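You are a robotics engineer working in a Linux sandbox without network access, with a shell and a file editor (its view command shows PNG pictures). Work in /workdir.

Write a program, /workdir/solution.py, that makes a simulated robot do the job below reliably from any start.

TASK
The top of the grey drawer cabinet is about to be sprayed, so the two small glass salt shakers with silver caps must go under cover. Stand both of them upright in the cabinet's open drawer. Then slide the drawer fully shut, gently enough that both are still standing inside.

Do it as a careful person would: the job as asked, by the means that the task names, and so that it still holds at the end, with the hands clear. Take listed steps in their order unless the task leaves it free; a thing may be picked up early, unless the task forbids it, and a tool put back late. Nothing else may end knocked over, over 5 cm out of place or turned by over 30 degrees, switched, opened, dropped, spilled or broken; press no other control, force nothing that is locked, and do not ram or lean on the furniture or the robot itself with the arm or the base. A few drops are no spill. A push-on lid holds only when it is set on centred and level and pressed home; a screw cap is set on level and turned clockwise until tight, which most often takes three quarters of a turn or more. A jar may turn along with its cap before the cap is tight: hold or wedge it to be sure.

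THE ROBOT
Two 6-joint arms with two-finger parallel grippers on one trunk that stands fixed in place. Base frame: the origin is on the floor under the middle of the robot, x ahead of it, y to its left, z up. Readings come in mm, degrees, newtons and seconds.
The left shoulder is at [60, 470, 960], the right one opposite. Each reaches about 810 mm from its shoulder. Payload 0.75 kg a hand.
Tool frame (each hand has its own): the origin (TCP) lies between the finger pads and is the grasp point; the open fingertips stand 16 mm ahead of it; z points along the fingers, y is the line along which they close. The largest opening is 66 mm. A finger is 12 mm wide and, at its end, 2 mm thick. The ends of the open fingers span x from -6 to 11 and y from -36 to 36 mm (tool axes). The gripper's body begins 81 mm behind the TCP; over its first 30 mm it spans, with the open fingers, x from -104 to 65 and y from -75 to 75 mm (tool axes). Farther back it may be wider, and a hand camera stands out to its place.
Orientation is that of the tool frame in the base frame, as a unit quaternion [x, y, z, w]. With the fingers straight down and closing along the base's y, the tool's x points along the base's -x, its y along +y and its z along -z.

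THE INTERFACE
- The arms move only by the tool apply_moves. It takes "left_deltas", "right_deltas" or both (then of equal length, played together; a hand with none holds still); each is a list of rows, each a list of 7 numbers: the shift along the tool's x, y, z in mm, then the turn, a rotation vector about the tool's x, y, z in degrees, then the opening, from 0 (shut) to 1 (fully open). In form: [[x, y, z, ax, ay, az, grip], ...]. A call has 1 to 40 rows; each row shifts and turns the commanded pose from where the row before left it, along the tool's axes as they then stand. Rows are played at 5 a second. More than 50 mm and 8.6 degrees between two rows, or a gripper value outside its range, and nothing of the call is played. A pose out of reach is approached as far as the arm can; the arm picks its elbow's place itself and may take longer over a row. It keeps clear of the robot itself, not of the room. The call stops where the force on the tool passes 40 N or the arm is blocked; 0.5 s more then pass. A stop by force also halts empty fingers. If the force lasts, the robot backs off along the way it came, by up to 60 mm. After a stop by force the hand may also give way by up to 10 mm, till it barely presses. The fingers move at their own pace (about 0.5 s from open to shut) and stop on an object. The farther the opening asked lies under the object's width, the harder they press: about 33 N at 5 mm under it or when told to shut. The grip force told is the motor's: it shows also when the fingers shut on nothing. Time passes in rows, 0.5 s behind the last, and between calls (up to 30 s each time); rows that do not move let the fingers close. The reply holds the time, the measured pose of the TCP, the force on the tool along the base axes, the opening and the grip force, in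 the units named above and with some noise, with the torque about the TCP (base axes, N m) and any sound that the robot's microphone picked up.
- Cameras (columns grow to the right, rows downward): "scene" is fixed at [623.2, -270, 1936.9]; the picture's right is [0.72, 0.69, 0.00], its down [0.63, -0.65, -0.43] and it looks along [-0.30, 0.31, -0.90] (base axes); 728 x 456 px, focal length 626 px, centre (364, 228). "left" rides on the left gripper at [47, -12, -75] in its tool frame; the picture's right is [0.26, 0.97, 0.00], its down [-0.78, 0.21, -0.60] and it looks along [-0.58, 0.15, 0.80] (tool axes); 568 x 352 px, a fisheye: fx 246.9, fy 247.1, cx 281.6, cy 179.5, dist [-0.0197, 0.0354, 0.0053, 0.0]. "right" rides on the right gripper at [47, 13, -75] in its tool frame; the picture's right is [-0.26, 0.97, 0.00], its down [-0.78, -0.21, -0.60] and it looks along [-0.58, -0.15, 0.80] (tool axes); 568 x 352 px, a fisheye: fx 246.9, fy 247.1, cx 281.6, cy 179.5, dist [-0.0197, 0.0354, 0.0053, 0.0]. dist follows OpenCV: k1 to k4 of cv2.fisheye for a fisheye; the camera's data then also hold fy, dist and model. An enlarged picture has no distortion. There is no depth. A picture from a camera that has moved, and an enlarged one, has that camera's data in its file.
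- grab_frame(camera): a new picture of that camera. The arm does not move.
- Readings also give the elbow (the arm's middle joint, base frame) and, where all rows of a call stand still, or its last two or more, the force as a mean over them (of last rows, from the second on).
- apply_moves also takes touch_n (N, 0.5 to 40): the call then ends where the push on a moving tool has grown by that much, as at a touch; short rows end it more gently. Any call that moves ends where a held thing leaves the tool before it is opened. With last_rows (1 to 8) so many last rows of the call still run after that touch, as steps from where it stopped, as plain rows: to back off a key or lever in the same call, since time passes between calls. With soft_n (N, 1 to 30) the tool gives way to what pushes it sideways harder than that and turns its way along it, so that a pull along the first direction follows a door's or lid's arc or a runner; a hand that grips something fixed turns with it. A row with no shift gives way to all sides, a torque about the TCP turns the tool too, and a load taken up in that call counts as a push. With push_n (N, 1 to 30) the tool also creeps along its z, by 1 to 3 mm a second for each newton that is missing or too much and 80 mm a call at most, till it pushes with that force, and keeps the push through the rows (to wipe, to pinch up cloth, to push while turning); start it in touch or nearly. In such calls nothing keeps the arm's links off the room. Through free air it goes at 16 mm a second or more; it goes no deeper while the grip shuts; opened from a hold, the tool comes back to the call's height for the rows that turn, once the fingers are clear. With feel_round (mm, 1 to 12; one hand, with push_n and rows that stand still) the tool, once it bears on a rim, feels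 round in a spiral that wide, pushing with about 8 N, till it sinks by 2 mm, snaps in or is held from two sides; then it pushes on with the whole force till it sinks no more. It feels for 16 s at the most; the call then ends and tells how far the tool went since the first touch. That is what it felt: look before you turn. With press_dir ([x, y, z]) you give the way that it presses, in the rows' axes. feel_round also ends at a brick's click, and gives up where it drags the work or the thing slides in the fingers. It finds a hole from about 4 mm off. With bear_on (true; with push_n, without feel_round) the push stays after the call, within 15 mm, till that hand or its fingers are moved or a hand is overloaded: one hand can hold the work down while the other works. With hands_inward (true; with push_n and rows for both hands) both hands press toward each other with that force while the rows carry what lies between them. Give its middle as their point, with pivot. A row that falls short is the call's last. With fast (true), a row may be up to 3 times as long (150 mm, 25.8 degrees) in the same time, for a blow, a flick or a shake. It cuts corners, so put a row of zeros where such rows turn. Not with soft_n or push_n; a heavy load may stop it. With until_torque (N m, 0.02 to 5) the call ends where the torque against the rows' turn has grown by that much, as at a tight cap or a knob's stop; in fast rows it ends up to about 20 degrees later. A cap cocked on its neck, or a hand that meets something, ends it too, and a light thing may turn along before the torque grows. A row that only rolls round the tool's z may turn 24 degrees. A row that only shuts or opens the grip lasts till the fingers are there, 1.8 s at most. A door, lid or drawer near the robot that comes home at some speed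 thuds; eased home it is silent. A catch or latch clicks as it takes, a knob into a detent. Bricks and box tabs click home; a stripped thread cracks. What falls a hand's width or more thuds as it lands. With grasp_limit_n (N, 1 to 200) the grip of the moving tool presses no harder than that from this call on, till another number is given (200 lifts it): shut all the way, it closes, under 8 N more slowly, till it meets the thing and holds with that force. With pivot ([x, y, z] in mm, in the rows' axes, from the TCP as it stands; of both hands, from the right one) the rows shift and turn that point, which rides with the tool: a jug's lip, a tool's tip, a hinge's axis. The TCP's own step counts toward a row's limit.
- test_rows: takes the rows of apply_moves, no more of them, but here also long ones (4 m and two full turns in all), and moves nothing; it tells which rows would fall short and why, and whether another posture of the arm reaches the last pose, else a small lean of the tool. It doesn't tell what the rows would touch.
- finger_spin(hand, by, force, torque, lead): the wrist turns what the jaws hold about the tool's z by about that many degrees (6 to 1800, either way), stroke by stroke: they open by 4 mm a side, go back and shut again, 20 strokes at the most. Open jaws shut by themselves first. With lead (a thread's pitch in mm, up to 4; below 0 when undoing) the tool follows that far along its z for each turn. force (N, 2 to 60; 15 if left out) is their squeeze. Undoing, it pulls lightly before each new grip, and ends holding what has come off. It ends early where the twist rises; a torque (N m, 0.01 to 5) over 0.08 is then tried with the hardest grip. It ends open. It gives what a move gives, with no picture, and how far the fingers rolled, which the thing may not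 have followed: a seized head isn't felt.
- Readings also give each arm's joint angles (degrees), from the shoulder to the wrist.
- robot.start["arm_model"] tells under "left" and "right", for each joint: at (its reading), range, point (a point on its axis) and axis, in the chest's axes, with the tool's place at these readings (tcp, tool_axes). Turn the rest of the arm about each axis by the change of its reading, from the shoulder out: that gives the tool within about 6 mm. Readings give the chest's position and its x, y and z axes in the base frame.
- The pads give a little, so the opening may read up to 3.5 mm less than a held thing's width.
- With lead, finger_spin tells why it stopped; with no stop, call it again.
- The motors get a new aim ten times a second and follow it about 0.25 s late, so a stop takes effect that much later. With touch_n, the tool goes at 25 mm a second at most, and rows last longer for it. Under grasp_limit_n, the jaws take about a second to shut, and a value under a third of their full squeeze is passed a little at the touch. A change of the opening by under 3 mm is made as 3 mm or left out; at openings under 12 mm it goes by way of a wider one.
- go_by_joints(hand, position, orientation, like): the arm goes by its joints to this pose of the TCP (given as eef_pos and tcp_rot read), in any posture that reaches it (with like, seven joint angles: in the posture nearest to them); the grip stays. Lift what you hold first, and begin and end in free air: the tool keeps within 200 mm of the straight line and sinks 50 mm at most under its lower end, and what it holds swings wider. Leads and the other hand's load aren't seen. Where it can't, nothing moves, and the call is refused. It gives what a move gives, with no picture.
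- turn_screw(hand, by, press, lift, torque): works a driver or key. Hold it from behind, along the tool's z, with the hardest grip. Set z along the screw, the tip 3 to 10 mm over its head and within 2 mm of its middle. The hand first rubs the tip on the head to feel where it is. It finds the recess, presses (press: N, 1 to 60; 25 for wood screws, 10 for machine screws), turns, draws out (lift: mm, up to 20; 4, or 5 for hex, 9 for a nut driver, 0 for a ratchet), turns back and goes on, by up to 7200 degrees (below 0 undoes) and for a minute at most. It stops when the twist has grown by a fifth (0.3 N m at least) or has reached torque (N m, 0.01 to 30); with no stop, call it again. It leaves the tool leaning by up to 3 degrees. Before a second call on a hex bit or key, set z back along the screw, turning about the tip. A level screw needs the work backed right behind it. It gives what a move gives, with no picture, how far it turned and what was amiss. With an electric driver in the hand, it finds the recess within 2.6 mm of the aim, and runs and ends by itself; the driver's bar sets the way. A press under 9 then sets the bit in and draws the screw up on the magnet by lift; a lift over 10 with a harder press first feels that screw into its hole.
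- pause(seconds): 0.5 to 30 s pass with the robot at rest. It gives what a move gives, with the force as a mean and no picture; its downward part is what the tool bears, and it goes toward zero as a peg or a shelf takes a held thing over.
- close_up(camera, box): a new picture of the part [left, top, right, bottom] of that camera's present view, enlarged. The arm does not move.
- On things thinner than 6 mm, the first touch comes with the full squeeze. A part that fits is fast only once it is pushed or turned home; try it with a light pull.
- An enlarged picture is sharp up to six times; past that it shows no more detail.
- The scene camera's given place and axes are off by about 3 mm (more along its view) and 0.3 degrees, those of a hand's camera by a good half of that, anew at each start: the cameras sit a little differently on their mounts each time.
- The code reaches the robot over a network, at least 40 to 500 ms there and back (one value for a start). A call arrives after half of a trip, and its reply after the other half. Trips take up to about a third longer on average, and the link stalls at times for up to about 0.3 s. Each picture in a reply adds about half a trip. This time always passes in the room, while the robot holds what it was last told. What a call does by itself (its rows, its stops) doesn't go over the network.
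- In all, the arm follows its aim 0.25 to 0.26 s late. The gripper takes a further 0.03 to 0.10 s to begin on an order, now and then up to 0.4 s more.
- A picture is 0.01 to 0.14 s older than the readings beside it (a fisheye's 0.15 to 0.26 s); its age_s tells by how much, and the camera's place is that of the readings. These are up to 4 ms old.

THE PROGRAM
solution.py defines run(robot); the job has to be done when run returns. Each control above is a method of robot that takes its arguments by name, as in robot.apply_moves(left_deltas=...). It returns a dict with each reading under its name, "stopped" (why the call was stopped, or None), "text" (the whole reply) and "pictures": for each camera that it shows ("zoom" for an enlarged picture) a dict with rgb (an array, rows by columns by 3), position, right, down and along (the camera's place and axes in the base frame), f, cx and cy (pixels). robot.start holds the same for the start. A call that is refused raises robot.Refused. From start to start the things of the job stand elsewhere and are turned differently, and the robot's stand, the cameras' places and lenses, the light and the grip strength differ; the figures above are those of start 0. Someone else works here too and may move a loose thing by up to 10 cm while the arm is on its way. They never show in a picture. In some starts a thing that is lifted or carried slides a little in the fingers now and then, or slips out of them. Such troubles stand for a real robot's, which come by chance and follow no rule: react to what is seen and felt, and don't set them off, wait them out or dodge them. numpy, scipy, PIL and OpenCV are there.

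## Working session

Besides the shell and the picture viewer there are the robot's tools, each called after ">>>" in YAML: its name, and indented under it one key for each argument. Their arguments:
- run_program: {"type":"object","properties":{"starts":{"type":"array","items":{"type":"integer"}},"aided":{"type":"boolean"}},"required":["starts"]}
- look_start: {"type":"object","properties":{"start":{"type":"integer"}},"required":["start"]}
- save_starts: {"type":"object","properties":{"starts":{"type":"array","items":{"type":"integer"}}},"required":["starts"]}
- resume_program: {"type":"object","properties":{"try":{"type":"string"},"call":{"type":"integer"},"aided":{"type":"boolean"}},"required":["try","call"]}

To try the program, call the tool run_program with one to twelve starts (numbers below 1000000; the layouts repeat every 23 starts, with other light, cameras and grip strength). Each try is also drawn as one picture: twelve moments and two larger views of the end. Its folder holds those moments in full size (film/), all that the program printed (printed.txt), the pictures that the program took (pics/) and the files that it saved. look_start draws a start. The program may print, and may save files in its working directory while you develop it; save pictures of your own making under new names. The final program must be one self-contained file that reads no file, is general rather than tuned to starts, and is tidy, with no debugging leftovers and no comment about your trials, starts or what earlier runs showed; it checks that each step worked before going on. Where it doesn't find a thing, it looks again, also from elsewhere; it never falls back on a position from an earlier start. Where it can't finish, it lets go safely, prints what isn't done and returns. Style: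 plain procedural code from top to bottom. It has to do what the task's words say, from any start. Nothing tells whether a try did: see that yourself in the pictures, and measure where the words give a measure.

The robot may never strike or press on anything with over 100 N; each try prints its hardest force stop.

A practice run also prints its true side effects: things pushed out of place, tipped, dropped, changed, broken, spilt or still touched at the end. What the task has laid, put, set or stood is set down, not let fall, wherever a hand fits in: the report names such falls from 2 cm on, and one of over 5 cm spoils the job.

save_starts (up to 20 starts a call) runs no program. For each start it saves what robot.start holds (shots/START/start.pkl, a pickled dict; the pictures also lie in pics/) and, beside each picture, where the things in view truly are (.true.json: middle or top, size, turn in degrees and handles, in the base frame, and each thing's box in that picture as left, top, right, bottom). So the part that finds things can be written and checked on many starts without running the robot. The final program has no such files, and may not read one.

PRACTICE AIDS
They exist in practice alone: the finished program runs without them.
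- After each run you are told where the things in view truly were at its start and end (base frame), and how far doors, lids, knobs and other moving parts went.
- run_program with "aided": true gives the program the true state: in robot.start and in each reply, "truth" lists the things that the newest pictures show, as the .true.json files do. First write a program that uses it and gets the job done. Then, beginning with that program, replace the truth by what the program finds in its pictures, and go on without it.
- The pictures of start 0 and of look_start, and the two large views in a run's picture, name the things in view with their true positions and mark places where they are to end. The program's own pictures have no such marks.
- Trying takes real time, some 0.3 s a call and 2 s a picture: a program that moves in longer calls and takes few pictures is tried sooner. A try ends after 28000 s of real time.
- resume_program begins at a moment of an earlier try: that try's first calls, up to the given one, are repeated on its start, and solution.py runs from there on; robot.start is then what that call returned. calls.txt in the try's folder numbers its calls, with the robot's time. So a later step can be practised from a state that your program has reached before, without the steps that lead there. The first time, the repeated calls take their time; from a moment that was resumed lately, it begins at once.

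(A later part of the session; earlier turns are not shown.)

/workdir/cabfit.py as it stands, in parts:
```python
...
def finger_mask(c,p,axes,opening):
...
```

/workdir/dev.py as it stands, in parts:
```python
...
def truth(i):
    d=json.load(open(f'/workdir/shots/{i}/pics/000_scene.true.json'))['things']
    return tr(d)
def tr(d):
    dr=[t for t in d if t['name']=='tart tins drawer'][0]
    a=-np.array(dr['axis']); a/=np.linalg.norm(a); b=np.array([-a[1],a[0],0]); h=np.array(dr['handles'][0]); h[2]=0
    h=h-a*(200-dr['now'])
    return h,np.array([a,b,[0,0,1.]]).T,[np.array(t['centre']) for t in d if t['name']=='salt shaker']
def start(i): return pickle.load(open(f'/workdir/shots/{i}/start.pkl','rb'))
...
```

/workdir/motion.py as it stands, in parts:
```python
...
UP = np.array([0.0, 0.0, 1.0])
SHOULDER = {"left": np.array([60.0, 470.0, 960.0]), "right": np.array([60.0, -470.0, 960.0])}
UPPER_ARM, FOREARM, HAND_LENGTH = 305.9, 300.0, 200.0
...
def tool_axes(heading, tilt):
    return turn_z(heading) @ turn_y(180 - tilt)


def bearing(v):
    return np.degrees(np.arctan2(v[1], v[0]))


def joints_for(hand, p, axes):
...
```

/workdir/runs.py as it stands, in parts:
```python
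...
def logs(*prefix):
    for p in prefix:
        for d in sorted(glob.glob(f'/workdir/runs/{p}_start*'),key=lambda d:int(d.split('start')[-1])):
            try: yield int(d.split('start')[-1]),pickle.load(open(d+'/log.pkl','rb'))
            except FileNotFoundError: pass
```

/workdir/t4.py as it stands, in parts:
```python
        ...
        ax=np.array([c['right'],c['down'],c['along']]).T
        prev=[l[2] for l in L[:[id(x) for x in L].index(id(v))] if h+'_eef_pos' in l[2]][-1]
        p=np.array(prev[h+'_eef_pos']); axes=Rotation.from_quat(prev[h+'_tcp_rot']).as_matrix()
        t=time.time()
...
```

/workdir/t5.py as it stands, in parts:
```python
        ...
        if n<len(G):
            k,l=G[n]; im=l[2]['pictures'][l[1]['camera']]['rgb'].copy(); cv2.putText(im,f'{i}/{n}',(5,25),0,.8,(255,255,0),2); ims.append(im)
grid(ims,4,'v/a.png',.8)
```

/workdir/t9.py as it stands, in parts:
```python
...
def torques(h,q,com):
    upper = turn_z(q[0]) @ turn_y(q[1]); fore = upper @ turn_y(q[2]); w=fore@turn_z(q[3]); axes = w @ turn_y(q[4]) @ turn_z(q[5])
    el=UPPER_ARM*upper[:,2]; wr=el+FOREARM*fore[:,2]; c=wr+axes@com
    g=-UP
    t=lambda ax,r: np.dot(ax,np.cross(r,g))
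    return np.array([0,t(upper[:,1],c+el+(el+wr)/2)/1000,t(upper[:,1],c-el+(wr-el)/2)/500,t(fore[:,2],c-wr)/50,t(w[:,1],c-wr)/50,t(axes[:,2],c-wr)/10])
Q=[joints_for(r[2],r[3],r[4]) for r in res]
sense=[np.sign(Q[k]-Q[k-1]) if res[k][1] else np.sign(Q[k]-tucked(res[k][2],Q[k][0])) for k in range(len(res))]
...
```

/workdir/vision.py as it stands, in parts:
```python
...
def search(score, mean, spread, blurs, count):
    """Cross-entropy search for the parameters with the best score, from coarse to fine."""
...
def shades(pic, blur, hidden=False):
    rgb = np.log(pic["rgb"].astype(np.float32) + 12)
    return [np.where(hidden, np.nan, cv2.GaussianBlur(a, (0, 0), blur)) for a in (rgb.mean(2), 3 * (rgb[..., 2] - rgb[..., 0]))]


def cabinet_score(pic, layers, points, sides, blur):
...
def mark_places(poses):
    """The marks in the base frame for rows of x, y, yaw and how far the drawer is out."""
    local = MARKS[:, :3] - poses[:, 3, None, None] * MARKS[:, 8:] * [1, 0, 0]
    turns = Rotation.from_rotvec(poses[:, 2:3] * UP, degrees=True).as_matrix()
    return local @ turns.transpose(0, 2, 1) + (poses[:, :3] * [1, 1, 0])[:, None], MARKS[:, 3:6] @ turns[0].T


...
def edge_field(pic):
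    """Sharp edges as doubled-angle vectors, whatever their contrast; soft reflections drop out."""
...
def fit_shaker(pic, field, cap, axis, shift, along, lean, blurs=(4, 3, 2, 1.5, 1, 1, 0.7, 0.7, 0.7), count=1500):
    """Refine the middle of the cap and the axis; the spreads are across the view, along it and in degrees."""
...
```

```bash
cd /workdir; cat > t10.py <<'E'
exec(open('t9.py').read().split("def errs")[0])
np.set_printoptions(suppress=True,linewidth=170,precision=1)
for i in (1,6,4,5):
    print(i)
    for k,r in enumerate(res):
        if r[0]!=i: continue
        _,n,h,p,ax,pt,at,s,_=r
        print('  ',n,Q[k].round(),'dq',joints_for(h,pt,at)-Q[k],'T',torques(h,Q[k],np.array([-10,0,90]))[1:],'sense',sense[k].astype(int))
E
python3 t10.py
```

```text
1
   0 [-52.  20.  67.   0.  92. -52.] dq [-0.1 -1.3  2.2 -0.7 -2.1 -2.2] T [ 0.8  0.9 -0.2  0.1 -0. ] sense [ 1  1 -1  1 -1 -1]
   1 [-67.  11.  87.  14.  77. -70.] dq [ 0.9 -0.5  0.2 -2.1 -0.3 -1. ] T [ 0.6  0.9 -0.6  0.2  0. ] sense [-1 -1  1  1 -1 -1]
   2 [-67.  30.  60.  15.  91. -95.] dq [ 1.1 -1.4  1.4 -2.5 -1.  -0.7] T [ 0.9  0.9 -0.7 -0.1  0. ] sense [-1  1 -1  1  1 -1]
   3 [-51.  -1.  99.   7.  68. -23.] dq [ 0.  -0.5  1.  -0.7 -1.4 -2.4] T [ 0.5  1.  -0.3  0.6  0. ] sense [ 1 -1  1 -1 -1  1]
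   4 [-81.   7. 101.  32.  71. -92.] dq [ 0.7  0.3  0.3 -0.9 -0.7 -1.7] T [ 0.6  0.9 -1.  -0.  -0. ] sense [-1  1  1  1  1 -1]
   5 [ -74.   45.   48.   28.   99. -112.] dq [ 0.8 -1.4  1.  -2.5 -0.7 -1.6] T [ 1.1  0.9 -1.  -0.4  0. ] sense [ 1  1 -1 -1  1 -1]
   6 [-46. -16. 124.   4.  42.  -8.] dq [ 2.1 -1.2  1.4 -3.3 -1.8  1.7] T [ 0.2  1.  -0.1  1.1 -0. ] sense [ 1 -1  1 -1 -1  1]
   7 [-21.   9.  95. -20.  66.  66.] dq [ 2.  -1.   0.9 -2.6 -0.3  0.5] T [0.6 0.9 0.7 0.4 0. ] sense [ 1  1 -1 -1  1  1]
   8 [-54.  31.  68.  30.  79. -90.] dq [ 0.5  0.3 -1.3 -2.3  0.9 -1.5] T [ 0.9  0.9 -1.  -0.   0. ] sense [-1  1 -1  1  1 -1]
   9 [-46.  18.  88.  11.  46. -22.] dq [ 1.   0.3 -0.5 -2.4 -0.  -0.5] T [ 0.8  1.  -0.3  1.   0. ] sense [ 1 -1  1 -1 -1  1]
   10 [-52.  20.  67.   0.  92. -52.] dq [ 0.7  0.4 -0.5 -1.7  0.3 -1.4] T [ 0.8  0.9 -0.2  0.1 -0. ] sense [-1  1 -1 -1  1 -1]
6
   0 [-47.  13.  77.   0.  89. -47.] dq [-0.8 -0.6  1.6  2.6 -0.6  0.2] T [ 0.7  0.9 -0.2  0.2 -0. ] sense [ 1  1 -1  1 -1 -1]
   1 [-63.   2.  97.  14.  75. -65.] dq [-0.1  0.4  0.5  2.3  0.3  0.9] T [ 0.5  0.9 -0.6  0.3  0. ] sense [-1 -1  1  1 -1 -1]
   2 [-63.  21.  73.  15.  86. -95.] dq [-0.2  2.  -3.3  1.4  3.   1. ] T [ 0.8  0.9 -0.7 -0.  -0. ] sense [-1  1 -1  1  1 -1]
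   3 [-45.  -9. 106.   5.  68. -16.] dq [ 0.6  1.9 -2.3  0.9  3.   1.6] T [ 0.3  1.  -0.2  0.6  0. ] sense [ 1 -1  1 -1 -1  1]
   4 [-80.  -2. 109.  32.  70. -91.] dq [ 0.5  0.1  1.   2.4 -0.2  0.5] T [ 0.4  0.9 -1.  -0.   0. ] sense [-1  1  1  1  1 -1]
   5 [ -72.   34.   66.   28.   92. -113.] dq [-0.2  2.  -3.9  1.5  3.1  1.3] T [ 0.9  0.8 -1.  -0.4 -0. ] sense [ 1  1 -1 -1  1 -1]
   6 [-35. -23. 128.  -4.  45.   7.] dq [ 1.3  1.3 -2.   0.1  3.4  2.5] T [ 0.1  1.   0.1  1.1 -0. ] sense [ 1 -1  1 -1 -1  1]
   7 [-12.   6.  98. -21.  69.  75.] dq [ 1.1  0.1 -0.3  1.5  1.7  2.4] T [0.5 0.9 0.7 0.2 0. ] sense [ 1  1 -1 -1  1  1]
   8 [-50.  24.  79.  31.  74. -88.] dq [-0.6  0.4 -1.5  1.1  2.1  1.4] T [ 0.8  0.9 -1.   0.  -0. ] sense [-1  1 -1  1  1 -1]
   9 [-40.  11.  96.   7.  44. -15.] dq [ 0.1  1.3 -1.3  1.1  1.9  2.4] T [ 0.7  1.  -0.2  1.  -0. ] sense [ 1 -1  1 -1 -1  1]
   10 [-47.  13.  76.  -0.  91. -47.] dq [-0.8 -0.4  1.3  2.6 -0.3  0.3] T [ 0.7  0.9 -0.1  0.1 -0. ] sense [-1  1 -1 -1  1 -1]
4
   0 [56. 29. 54. -1. 97. 56.] dq [ 0.8 -0.9  1.9 -1.8 -1.  -1.9] T [ 0.9  0.9  0.2  0.1 -0. ] sense [ 1  1 -1 -1 -1  1]
   1 [ 70.  20.  76. -14.  79.  72.] dq [ 0.3 -0.8  1.8 -1.6 -1.  -1.9] T [ 0.8  0.9  0.6  0.2 -0. ] sense [ 1 -1  1 -1 -1  1]
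   2 [57.  6. 92. -8. 69. 29.] dq [-0.8  0.9 -1.7  0.4  1.9 -3.1] T [ 0.6  1.   0.3  0.6 -0. ] sense [-1 -1  1  1 -1 -1]
   3 [ 68.  42.  41. -15.  99.  96.] dq [-0.2  2.9 -6.1 -0.2  4.4 -2.5] T [ 1.1  0.9  0.6 -0.1 -0. ] sense [ 1  1 -1 -1  1  1]
   4 [ 82.  17.  89. -31.  74.  91.] dq [-0.   0.   0.8 -1.6 -0.3 -1.3] T [ 0.7  0.9  1.  -0.1 -0. ] sense [ 1 -1  1 -1 -1 -1]
   5 [ 53.  -8. 118. -10.  40.  20.] dq [-0.8  0.3 -1.1  1.   1.7 -4.1] T [0.3 1.  0.2 1.  0. ] sense [-1 -1  1  1 -1 -1]
   6 [ 29.  12.  92.  17.  64. -57.] dq [-1.2  0.5 -0.6  0.3  1.4 -4.3] T [ 0.7  0.9 -0.6  0.5 -0. ] sense [-1  1 -1  1  1 -1]
   7 [ 50.  24.  79. -13.  50.  27.] dq [-0.3  0.6 -0.9 -0.1  0.9 -3.4] T [ 0.9  1.   0.4  0.9 -0. ] sense [ 1  1 -1 -1 -1  1]
   8 [ 58.  40.  54. -30.  86.  90.] dq [ 0.6  0.7 -2.1 -0.7  2.3 -1.9] T [ 1.   0.9  1.1 -0.  -0. ] sense [ 1  1 -1 -1  1  1]
   9 [56. 30. 55. -1. 96. 57.] dq [ 0.7 -0.8  1.8 -1.6 -0.9 -1.9] T [ 0.9  0.9  0.2  0.1 -0. ] sense [-1 -1  1  1  1 -1]
5
   0 [54. 29. 56. -1. 96. 98.] dq [-0.2  0.2  0.   1.6  1.6  1.4] T [ 0.9  0.9  0.2 -0.  -0. ] sense [-1  1 -1 -1 -1  1]
   1 [ 67.  35.  53. -15.  97. 111.] dq [-1.  -1.   2.1  2.4  0.5  0.6] T [ 1.   0.9  0.6 -0.2  0. ] sense [ 1  1 -1 -1  1  1]
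   2 [ 66.  15.  83. -16.  82.  83.] dq [-1.6 -1.   0.8  3.5  0.9  1.1] T [ 0.7  0.9  0.7  0.  -0. ] sense [-1 -1  1 -1 -1 -1]
   3 [ 76.  44.  48. -26. 104. 118.] dq [-1.7 -1.2  2.4  3.   0.3  0.8] T [ 1.1  0.8  0.9 -0.5 -0. ] sense [ 1  1 -1 -1  1  1]
   4 [ 78.   6. 104. -32.  70.  95.] dq [-2.6 -1.1  0.   4.5  1.4 -0.4] T [ 0.5  0.9  1.  -0.1 -0. ] sense [ 1 -1  1 -1 -1 -1]
   5 [ 44.  -9. 113.  -4.  56.  11.] dq [-2.2 -1.4  0.5  4.   2.1 -0.3] T [ 0.3  1.   0.1  0.8 -0. ] sense [-1 -1  1  1 -1 -1]
   6 [ 52.  19.  85. -30.  66.  77.] dq [-1.8  0.1 -0.1  3.2  1.3  0.1] T [ 0.8  0.9  1.   0.2 -0. ] sense [ 1  1 -1 -1  1  1]
   7 [ 51.  39.  55. -24. 103. 124.] dq [-1.3 -0.2 -1.3  3.3  2.   0.5] T [ 1.   0.8  0.9 -0.6 -0. ] sense [-1  1 -1  1  1  1]
   8 [54. 29. 55. -0. 96. 98.] dq [-0.3 -0.3  0.8  1.6  1.1  1.3] T [ 0.9  0.9  0.2 -0.  -0. ] sense [ 1 -1  1  1 -1 -1]
```

```bash
cd /workdir; cat >> vision.py <<'E'


def poses_for(hand, q):
    """Tool place and axes for joint angles, for one posture or many."""
    def spin(axis, i):
        return Rotation.from_rotvec(q[..., i, None] * np.eye(3)[axis], degrees=True).as_matrix()
    upper = spin(2, 0) @ spin(1, 1)
    fore = upper @ spin(1, 2)
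    axes = fore @ spin(2, 3) @ spin(1, 4) @ spin(2, 5)
    return SHOULDER[hand] + UPPER_ARM * upper[..., 2] + FOREARM * fore[..., 2] + HAND_LENGTH * axes[..., 2], axes


ERROR_SPREAD = np.array([1.0, 1.0, 1.0, 2.2, 1.8, 1.8, 5, 5, 2])


def fit_errors(hand, views, cab, start, spread, blurs, count):
    points, sides = mark_places(cab[None])
    def score(x, blur):
        total = 0
        for pic, q, hidden in views:
            p, axes = poses_for(hand, q)
            p1, axes1 = poses_for(hand, q + x[:, :6])
            seen = (points - (p1 + x[:, 6:])[:, None]) @ axes1 @ axes.T + p
            total = total + cabinet_score(pic, shades(pic, blur, hidden), seen, sides, blur)
        return total / len(views) - 0.002 * np.square(x / ERROR_SPREAD).sum(1) / len(views)
    return search(score, start, spread, blurs, count)
E
cat > t11.py <<'E'
from dev import *; from vision import *; from runs import *; from cabfit import finger_mask
import time
np.set_printoptions(suppress=True,linewidth=170,precision=1)
for i,L in logs('009'):
    o,R,S=truth(i); e=o+233*R[:,0]; cab=np.array([e[0],e[1],bearing(R[:,0]),200])
    V=[];K=[]
    for n,l in enumerate(L):
        if l[3] in('view','lookzoom50'):
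            h=l[1]['camera']; c=list(l[2]['pictures'].values())[0]
            prev=[m[2] for m in L[:n] if h+'_eef_pos' in m[2]][-1]
            p=np.array(prev[h+'_eef_pos']); axes=Rotation.from_quat(prev[h+'_tcp_rot']).as_matrix(); q=joints_for(h,p,axes)
            if l[3]=='view': V.append((c,q,finger_mask(c,p,axes,66))); H=h
            elif h==H:
                S=[np.array([*t['centre'][:2],960.]) for t in l[2]['truth'] if t['name']=='salt shaker']
                s0=min(S,key=lambda s:np.linalg.norm(s-p-50*axes[:,2]))
                r=fit_shaker(c,edge_field(c),s0,UP,9,5,2,(6,4,3,2,1.5,1,1,.7,.7,.7),4000)
                K.append((q,axes.T@(r[1]-p),s0,r[1]-s0))
    print(i,H,'raw',[k[3] for k in K])
    tests=[joints_for(H,o+R@[180,b,819],tool_axes(cab[2]+off,30)) for b,off in ((0,0),(40,30),(-40,-30))]
    for sub in (range(len(V)),(0,),(1,),(1,3),(2,3,4),(0,4,len(V)-3)):
        t=time.time()
        x,s=fit_errors(H,[V[k] for k in sub],cab,np.zeros(9),ERROR_SPREAD,(4,3,2.5,2,1.5,1.2,1,1,.8,.8,.8,.8,.8,.8,.8,.8),3000)
        E=[]
        for q,v,s0,_ in K:
            p,a=poses_for(H,q+x[:6]); E.append(p+x[6:]+a@v-s0)
        D=np.array([poses_for(H,q+x[:6])[0]+x[6:]-poses_for(H,q)[0] for q in tests])
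        if len(sub)>5: D0=D; print('   D',D.ravel())
        print('  ',len(sub),'%.2f'%s,x,'shk',np.ravel(E),'drawer dev %.1f'%np.linalg.norm(D-D0,axis=1).max(),'%.1fs'%(time.time()-t))
E
python3 t11.py
```

```text
0 left raw [array([ 2.8, -2.4, -2. ])]
   D [ -1.6   5.2 -10.3  -4.1   4.3 -12.1   2.2   4.9  -6.8]
   10 0.23 [ 1.1  1.2 -0.8 -4.2 -1.2  1.  -2.6  5.4  0.1] shk [ 5.6 -2.  -5.5] drawer dev 0.0 2.5s
   1 0.27 [ 0.1  0.5  0.2 -3.3 -0.9  0.1  0.9 -0.4 -0.4] shk [ -0.7 -11.   -7.9] drawer dev 9.2 0.3s
   1 0.25 [ 0.1  0.4  0.2 -3.4 -1.2  0.2  1.3  2.5 -1.3] shk [ 0.5 -8.9 -6.1] drawer dev 7.3 0.3s
   2 0.26 [ 0.6  0.1  0.6 -3.9 -1.5  0.5  0.9  1.6 -0.6] shk [ 2.4 -6.4 -4. ] drawer dev 4.9 0.5s
   3 0.26 [ 0.6  0.5 -0.2 -4.2 -0.9  0.7  2.1  3.3 -1.8] shk [ 3.8 -6.2 -5.5] drawer dev 2.7 0.8s
   3 0.23 [ 1.  -0.7  1.3 -3.8 -1.2  0.8 -0.7 -3.7 -3.8] shk [ 1.5 -5.8 -4.5] drawer dev 5.0 0.8s
1 left raw [array([ 1.7, -6.5, -4.7]), array([ 2.7, -5. , -2.2])]
   D [ 4.3  2.6 -2.7  2.5  2.1 -3.5  5.7  2.2 -1.8]
   11 0.24 [ 0.4  0.6 -1.3 -1.9  0.6 -1.6  1.1  4.2 -2.1] shk [ 5.  -4.7 -4.7  6.5 -2.8 -2.4] drawer dev 0.0 2.8s
   1 0.30 [ 0.2 -0.1  0.4 -0.7 -1.2 -2.1 -3.6  1.9 -0.5] shk [ 1.1 -5.5 -3.3  1.5 -3.8 -1.3] drawer dev 9.8 0.3s
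   1 0.27 [ 0.7 -0.2 -0.1 -2.  -0.2 -1.1  1.2  0.9 -0.4] shk [ 6.1 -3.9 -0.7  5.8 -1.7  1.6] drawer dev 3.8 0.3s
   2 0.28 [-0.1 -0.1  0.  -1.5 -0.3 -2.1  4.   2.8 -0.3] shk [ 3.6 -7.  -2.9  5.9 -7.1 -0.5] drawer dev 4.1 0.5s
   3 0.27 [-0.1 -0.4  0.2 -1.8 -0.1 -2.6  6.3  2.4 -1.4] shk [ 4.1 -7.3 -2.7  6.6 -8.6 -0.1] drawer dev 3.5 0.8s
   3 0.24 [ 0.3 -0.3  0.5 -1.5 -0.4 -2.   3.5 -0.2 -0.6] shk [ 5.5 -5.6 -4.6  5.7 -5.2 -2. ] drawer dev 3.2 0.8s
4 right raw [array([0.9, 2.8, 1.5]), array([4.3, 2.1, 1.2])]
   D [ 6.   0.  -1.2  5.1  0.2 -3.   5.5 -0.1 -0.4]
   10 0.24 [ 0.4  0.7 -1.3 -0.6  1.7 -2.1  4.4 -1.7 -1.8] shk [ 3.6  2.1 -1.1  6.8  3.1 -3.6] drawer dev 0.0 2.7s
   1 0.28 [ 0.9  0.1  0.4 -2.2 -0.3 -1.8 -2.8 -1.5 -0.6] shk [-3.   1.8 -2.3 -1.2  5.1 -2.9] drawer dev 13.4 0.3s
   1 0.26 [ 0.4  0.1  0.5 -1.6 -0.4 -1.9 -0.3 -3.2 -0.3] shk [ 0.9 -2.3 -2.5  3.2 -0.8 -3. ] drawer dev 8.6 0.3s
   2 0.24 [ 1.4  0.  -0.2 -0.5  2.  -0.8 12.9  2.4 -0.4] shk [ 1.9 11.1 -1.   5.7 15.3 -3.8] drawer dev 5.5 0.5s
   3 0.26 [ 1.2  0.1 -0.3 -0.8  1.2 -0.9 10.  -2.9 -0.7] shk [ 3.3  5.6 -0.4  6.5  9.  -2.3] drawer dev 3.4 0.7s
   3 0.22 [ 0.5 -0.1 -0.1 -0.8  1.1 -2.2  5.7  0.2 -2. ] shk [ 2.1  2.7 -0.6  5.5  4.5 -2. ] drawer dev 2.7 0.7s
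5 right raw [array([1.8, 1.2, 3.7]), array([4.8, 2.9, 3.6])]
   D [  1.4 -13.2  -3.3   5.2 -15.5  -4.   -0.9  -9.6  -1.5]
   9 0.25 [-1.1  0.5 -0.7  3.9  2.1  1.1  6.7 -5.7  0.6] shk [ 3.5 -1.   2.5  4.8 -1.1  1.3] drawer dev 0.0 2.2s
   1 0.33 [-0.1 -0.   0.4  1.5  1.1  1.3 -1.  -1.6  0.1] shk [-6.   2.4 -0.5 -3.8  1.6 -1.1] drawer dev 13.6 0.3s
   1 0.29 [-0.8 -0.1  0.5  2.4  1.   0.7 -0.6 -5.1 -0.3] shk [-5.6 -3.6 -1.1 -3.2 -3.9 -2.2] drawer dev 9.4 0.3s
   2 0.30 [-1.3 -0.2  0.4  3.5  1.5  0.8  4.9 -4.  -0.3] shk [-1.3 -2.3  0.5  0.6 -3.  -1.1] drawer dev 4.0 0.5s
   3 0.28 [-1.6  0.2 -0.7  3.9  2.1  0.4  4.3 -3.8 -0.4] shk [ 1.5 -3.3  3.4  3.6 -2.7  1.9] drawer dev 1.5 0.8s
   3 0.24 [-1.3  0.5 -0.9  3.8  2.2  1.   5.1 -5.  -0.4] shk [ 2.6 -1.9  2.1  4.2 -1.6  0.8] drawer dev 0.8 0.7s
6 left raw [array([ 1. , -4.8,  3.1])]
   D [ 5.5  3.1 -2.3  6.1  3.3 -0.9  3.1  3.1 -5. ]
   11 0.27 [-0.5  0.3  0.   1.6  1.2  0.7  6.3  1.2 -1.3] shk [ 4.7  0.2 -2.5] drawer dev 0.0 2.7s
   1 0.33 [-0.4  0.1  0.6  2.4 -0.2  0.6 -2.6  1.4 -0.5] shk [ 0.7  1.1 -0.5] drawer dev 9.6 0.3s
   1 0.31 [-0.1  0.3  0.6  2.3  0.1  0.8 -0.3  1.1 -0.2] shk [ 3.8  3.6 -3.3] drawer dev 6.7 0.3s
   2 0.30 [-0.4  0.3  0.3  1.9  0.9  0.6  4.5 -0.   0.1] shk [ 4.1  0.2 -2.5] drawer dev 2.5 0.5s
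   3 0.31 [-0.2  0.2  0.5  1.6  0.9  0.6  4.9 -1.5  0.3] shk [ 4.7  0.5 -2.5] drawer dev 2.1 0.8s
   3 0.25 [-0.3 -0.1  0.7  1.7  1.1  0.4  6.3 -3.5 -0.1] shk [ 4.7 -0.8 -2.1] drawer dev 1.9 0.7s
15 right raw [array([-0.4,  7.6,  5.3]), array([1.5, 3. , 6.2])]
   D [11.  -8.8  2.  11.6 -8.9 -0.5 10.1 -8.5  3.4]
   9 0.22 [ 0.7  0.3  0.1 -1.2  3.   2.2 15.5 -1.5 -0. ] shk [ 3.7  1.1 -2.   3.9  0.8 -1. ] drawer dev 0.0 2.4s
   1 0.28 [-0.2  0.3  0.2 -2.1  1.9  1.3  0.1  1.  -0. ] shk [-3.4 -4.1 -1.4 -6.1 -5.8 -0.8] drawer dev 8.6 0.3s
   1 0.27 [-0.9  0.3  0.1 -1.4  2.2  0.4  2.6  1.1  0.5] shk [-0.  -7.1 -0.8 -3.5 -8.1  0.1] drawer dev 6.4 0.3s
   2 0.27 [-0.9 -0.2  0.8 -1.1  2.2  0.6  6.5  3.2  0.4] shk [ 0.4 -5.8 -1.5 -3.3 -5.6 -0.9] drawer dev 6.3 0.6s
   3 0.25 [-0.9  0.5 -0.5 -1.3  2.9  0.4  5.3  1.5 -1.3] shk [ 2.9 -6.4 -1.1 -0.3 -7.2  0.1] drawer dev 4.5 0.8s
   3 0.22 [ 0.6  0.4 -0.2 -1.2  3.2  2.  14.4 -2.  -0.6] shk [ 3.7  0.9 -1.8  4.   0.4 -0.6] drawer dev 0.5 0.9s
```

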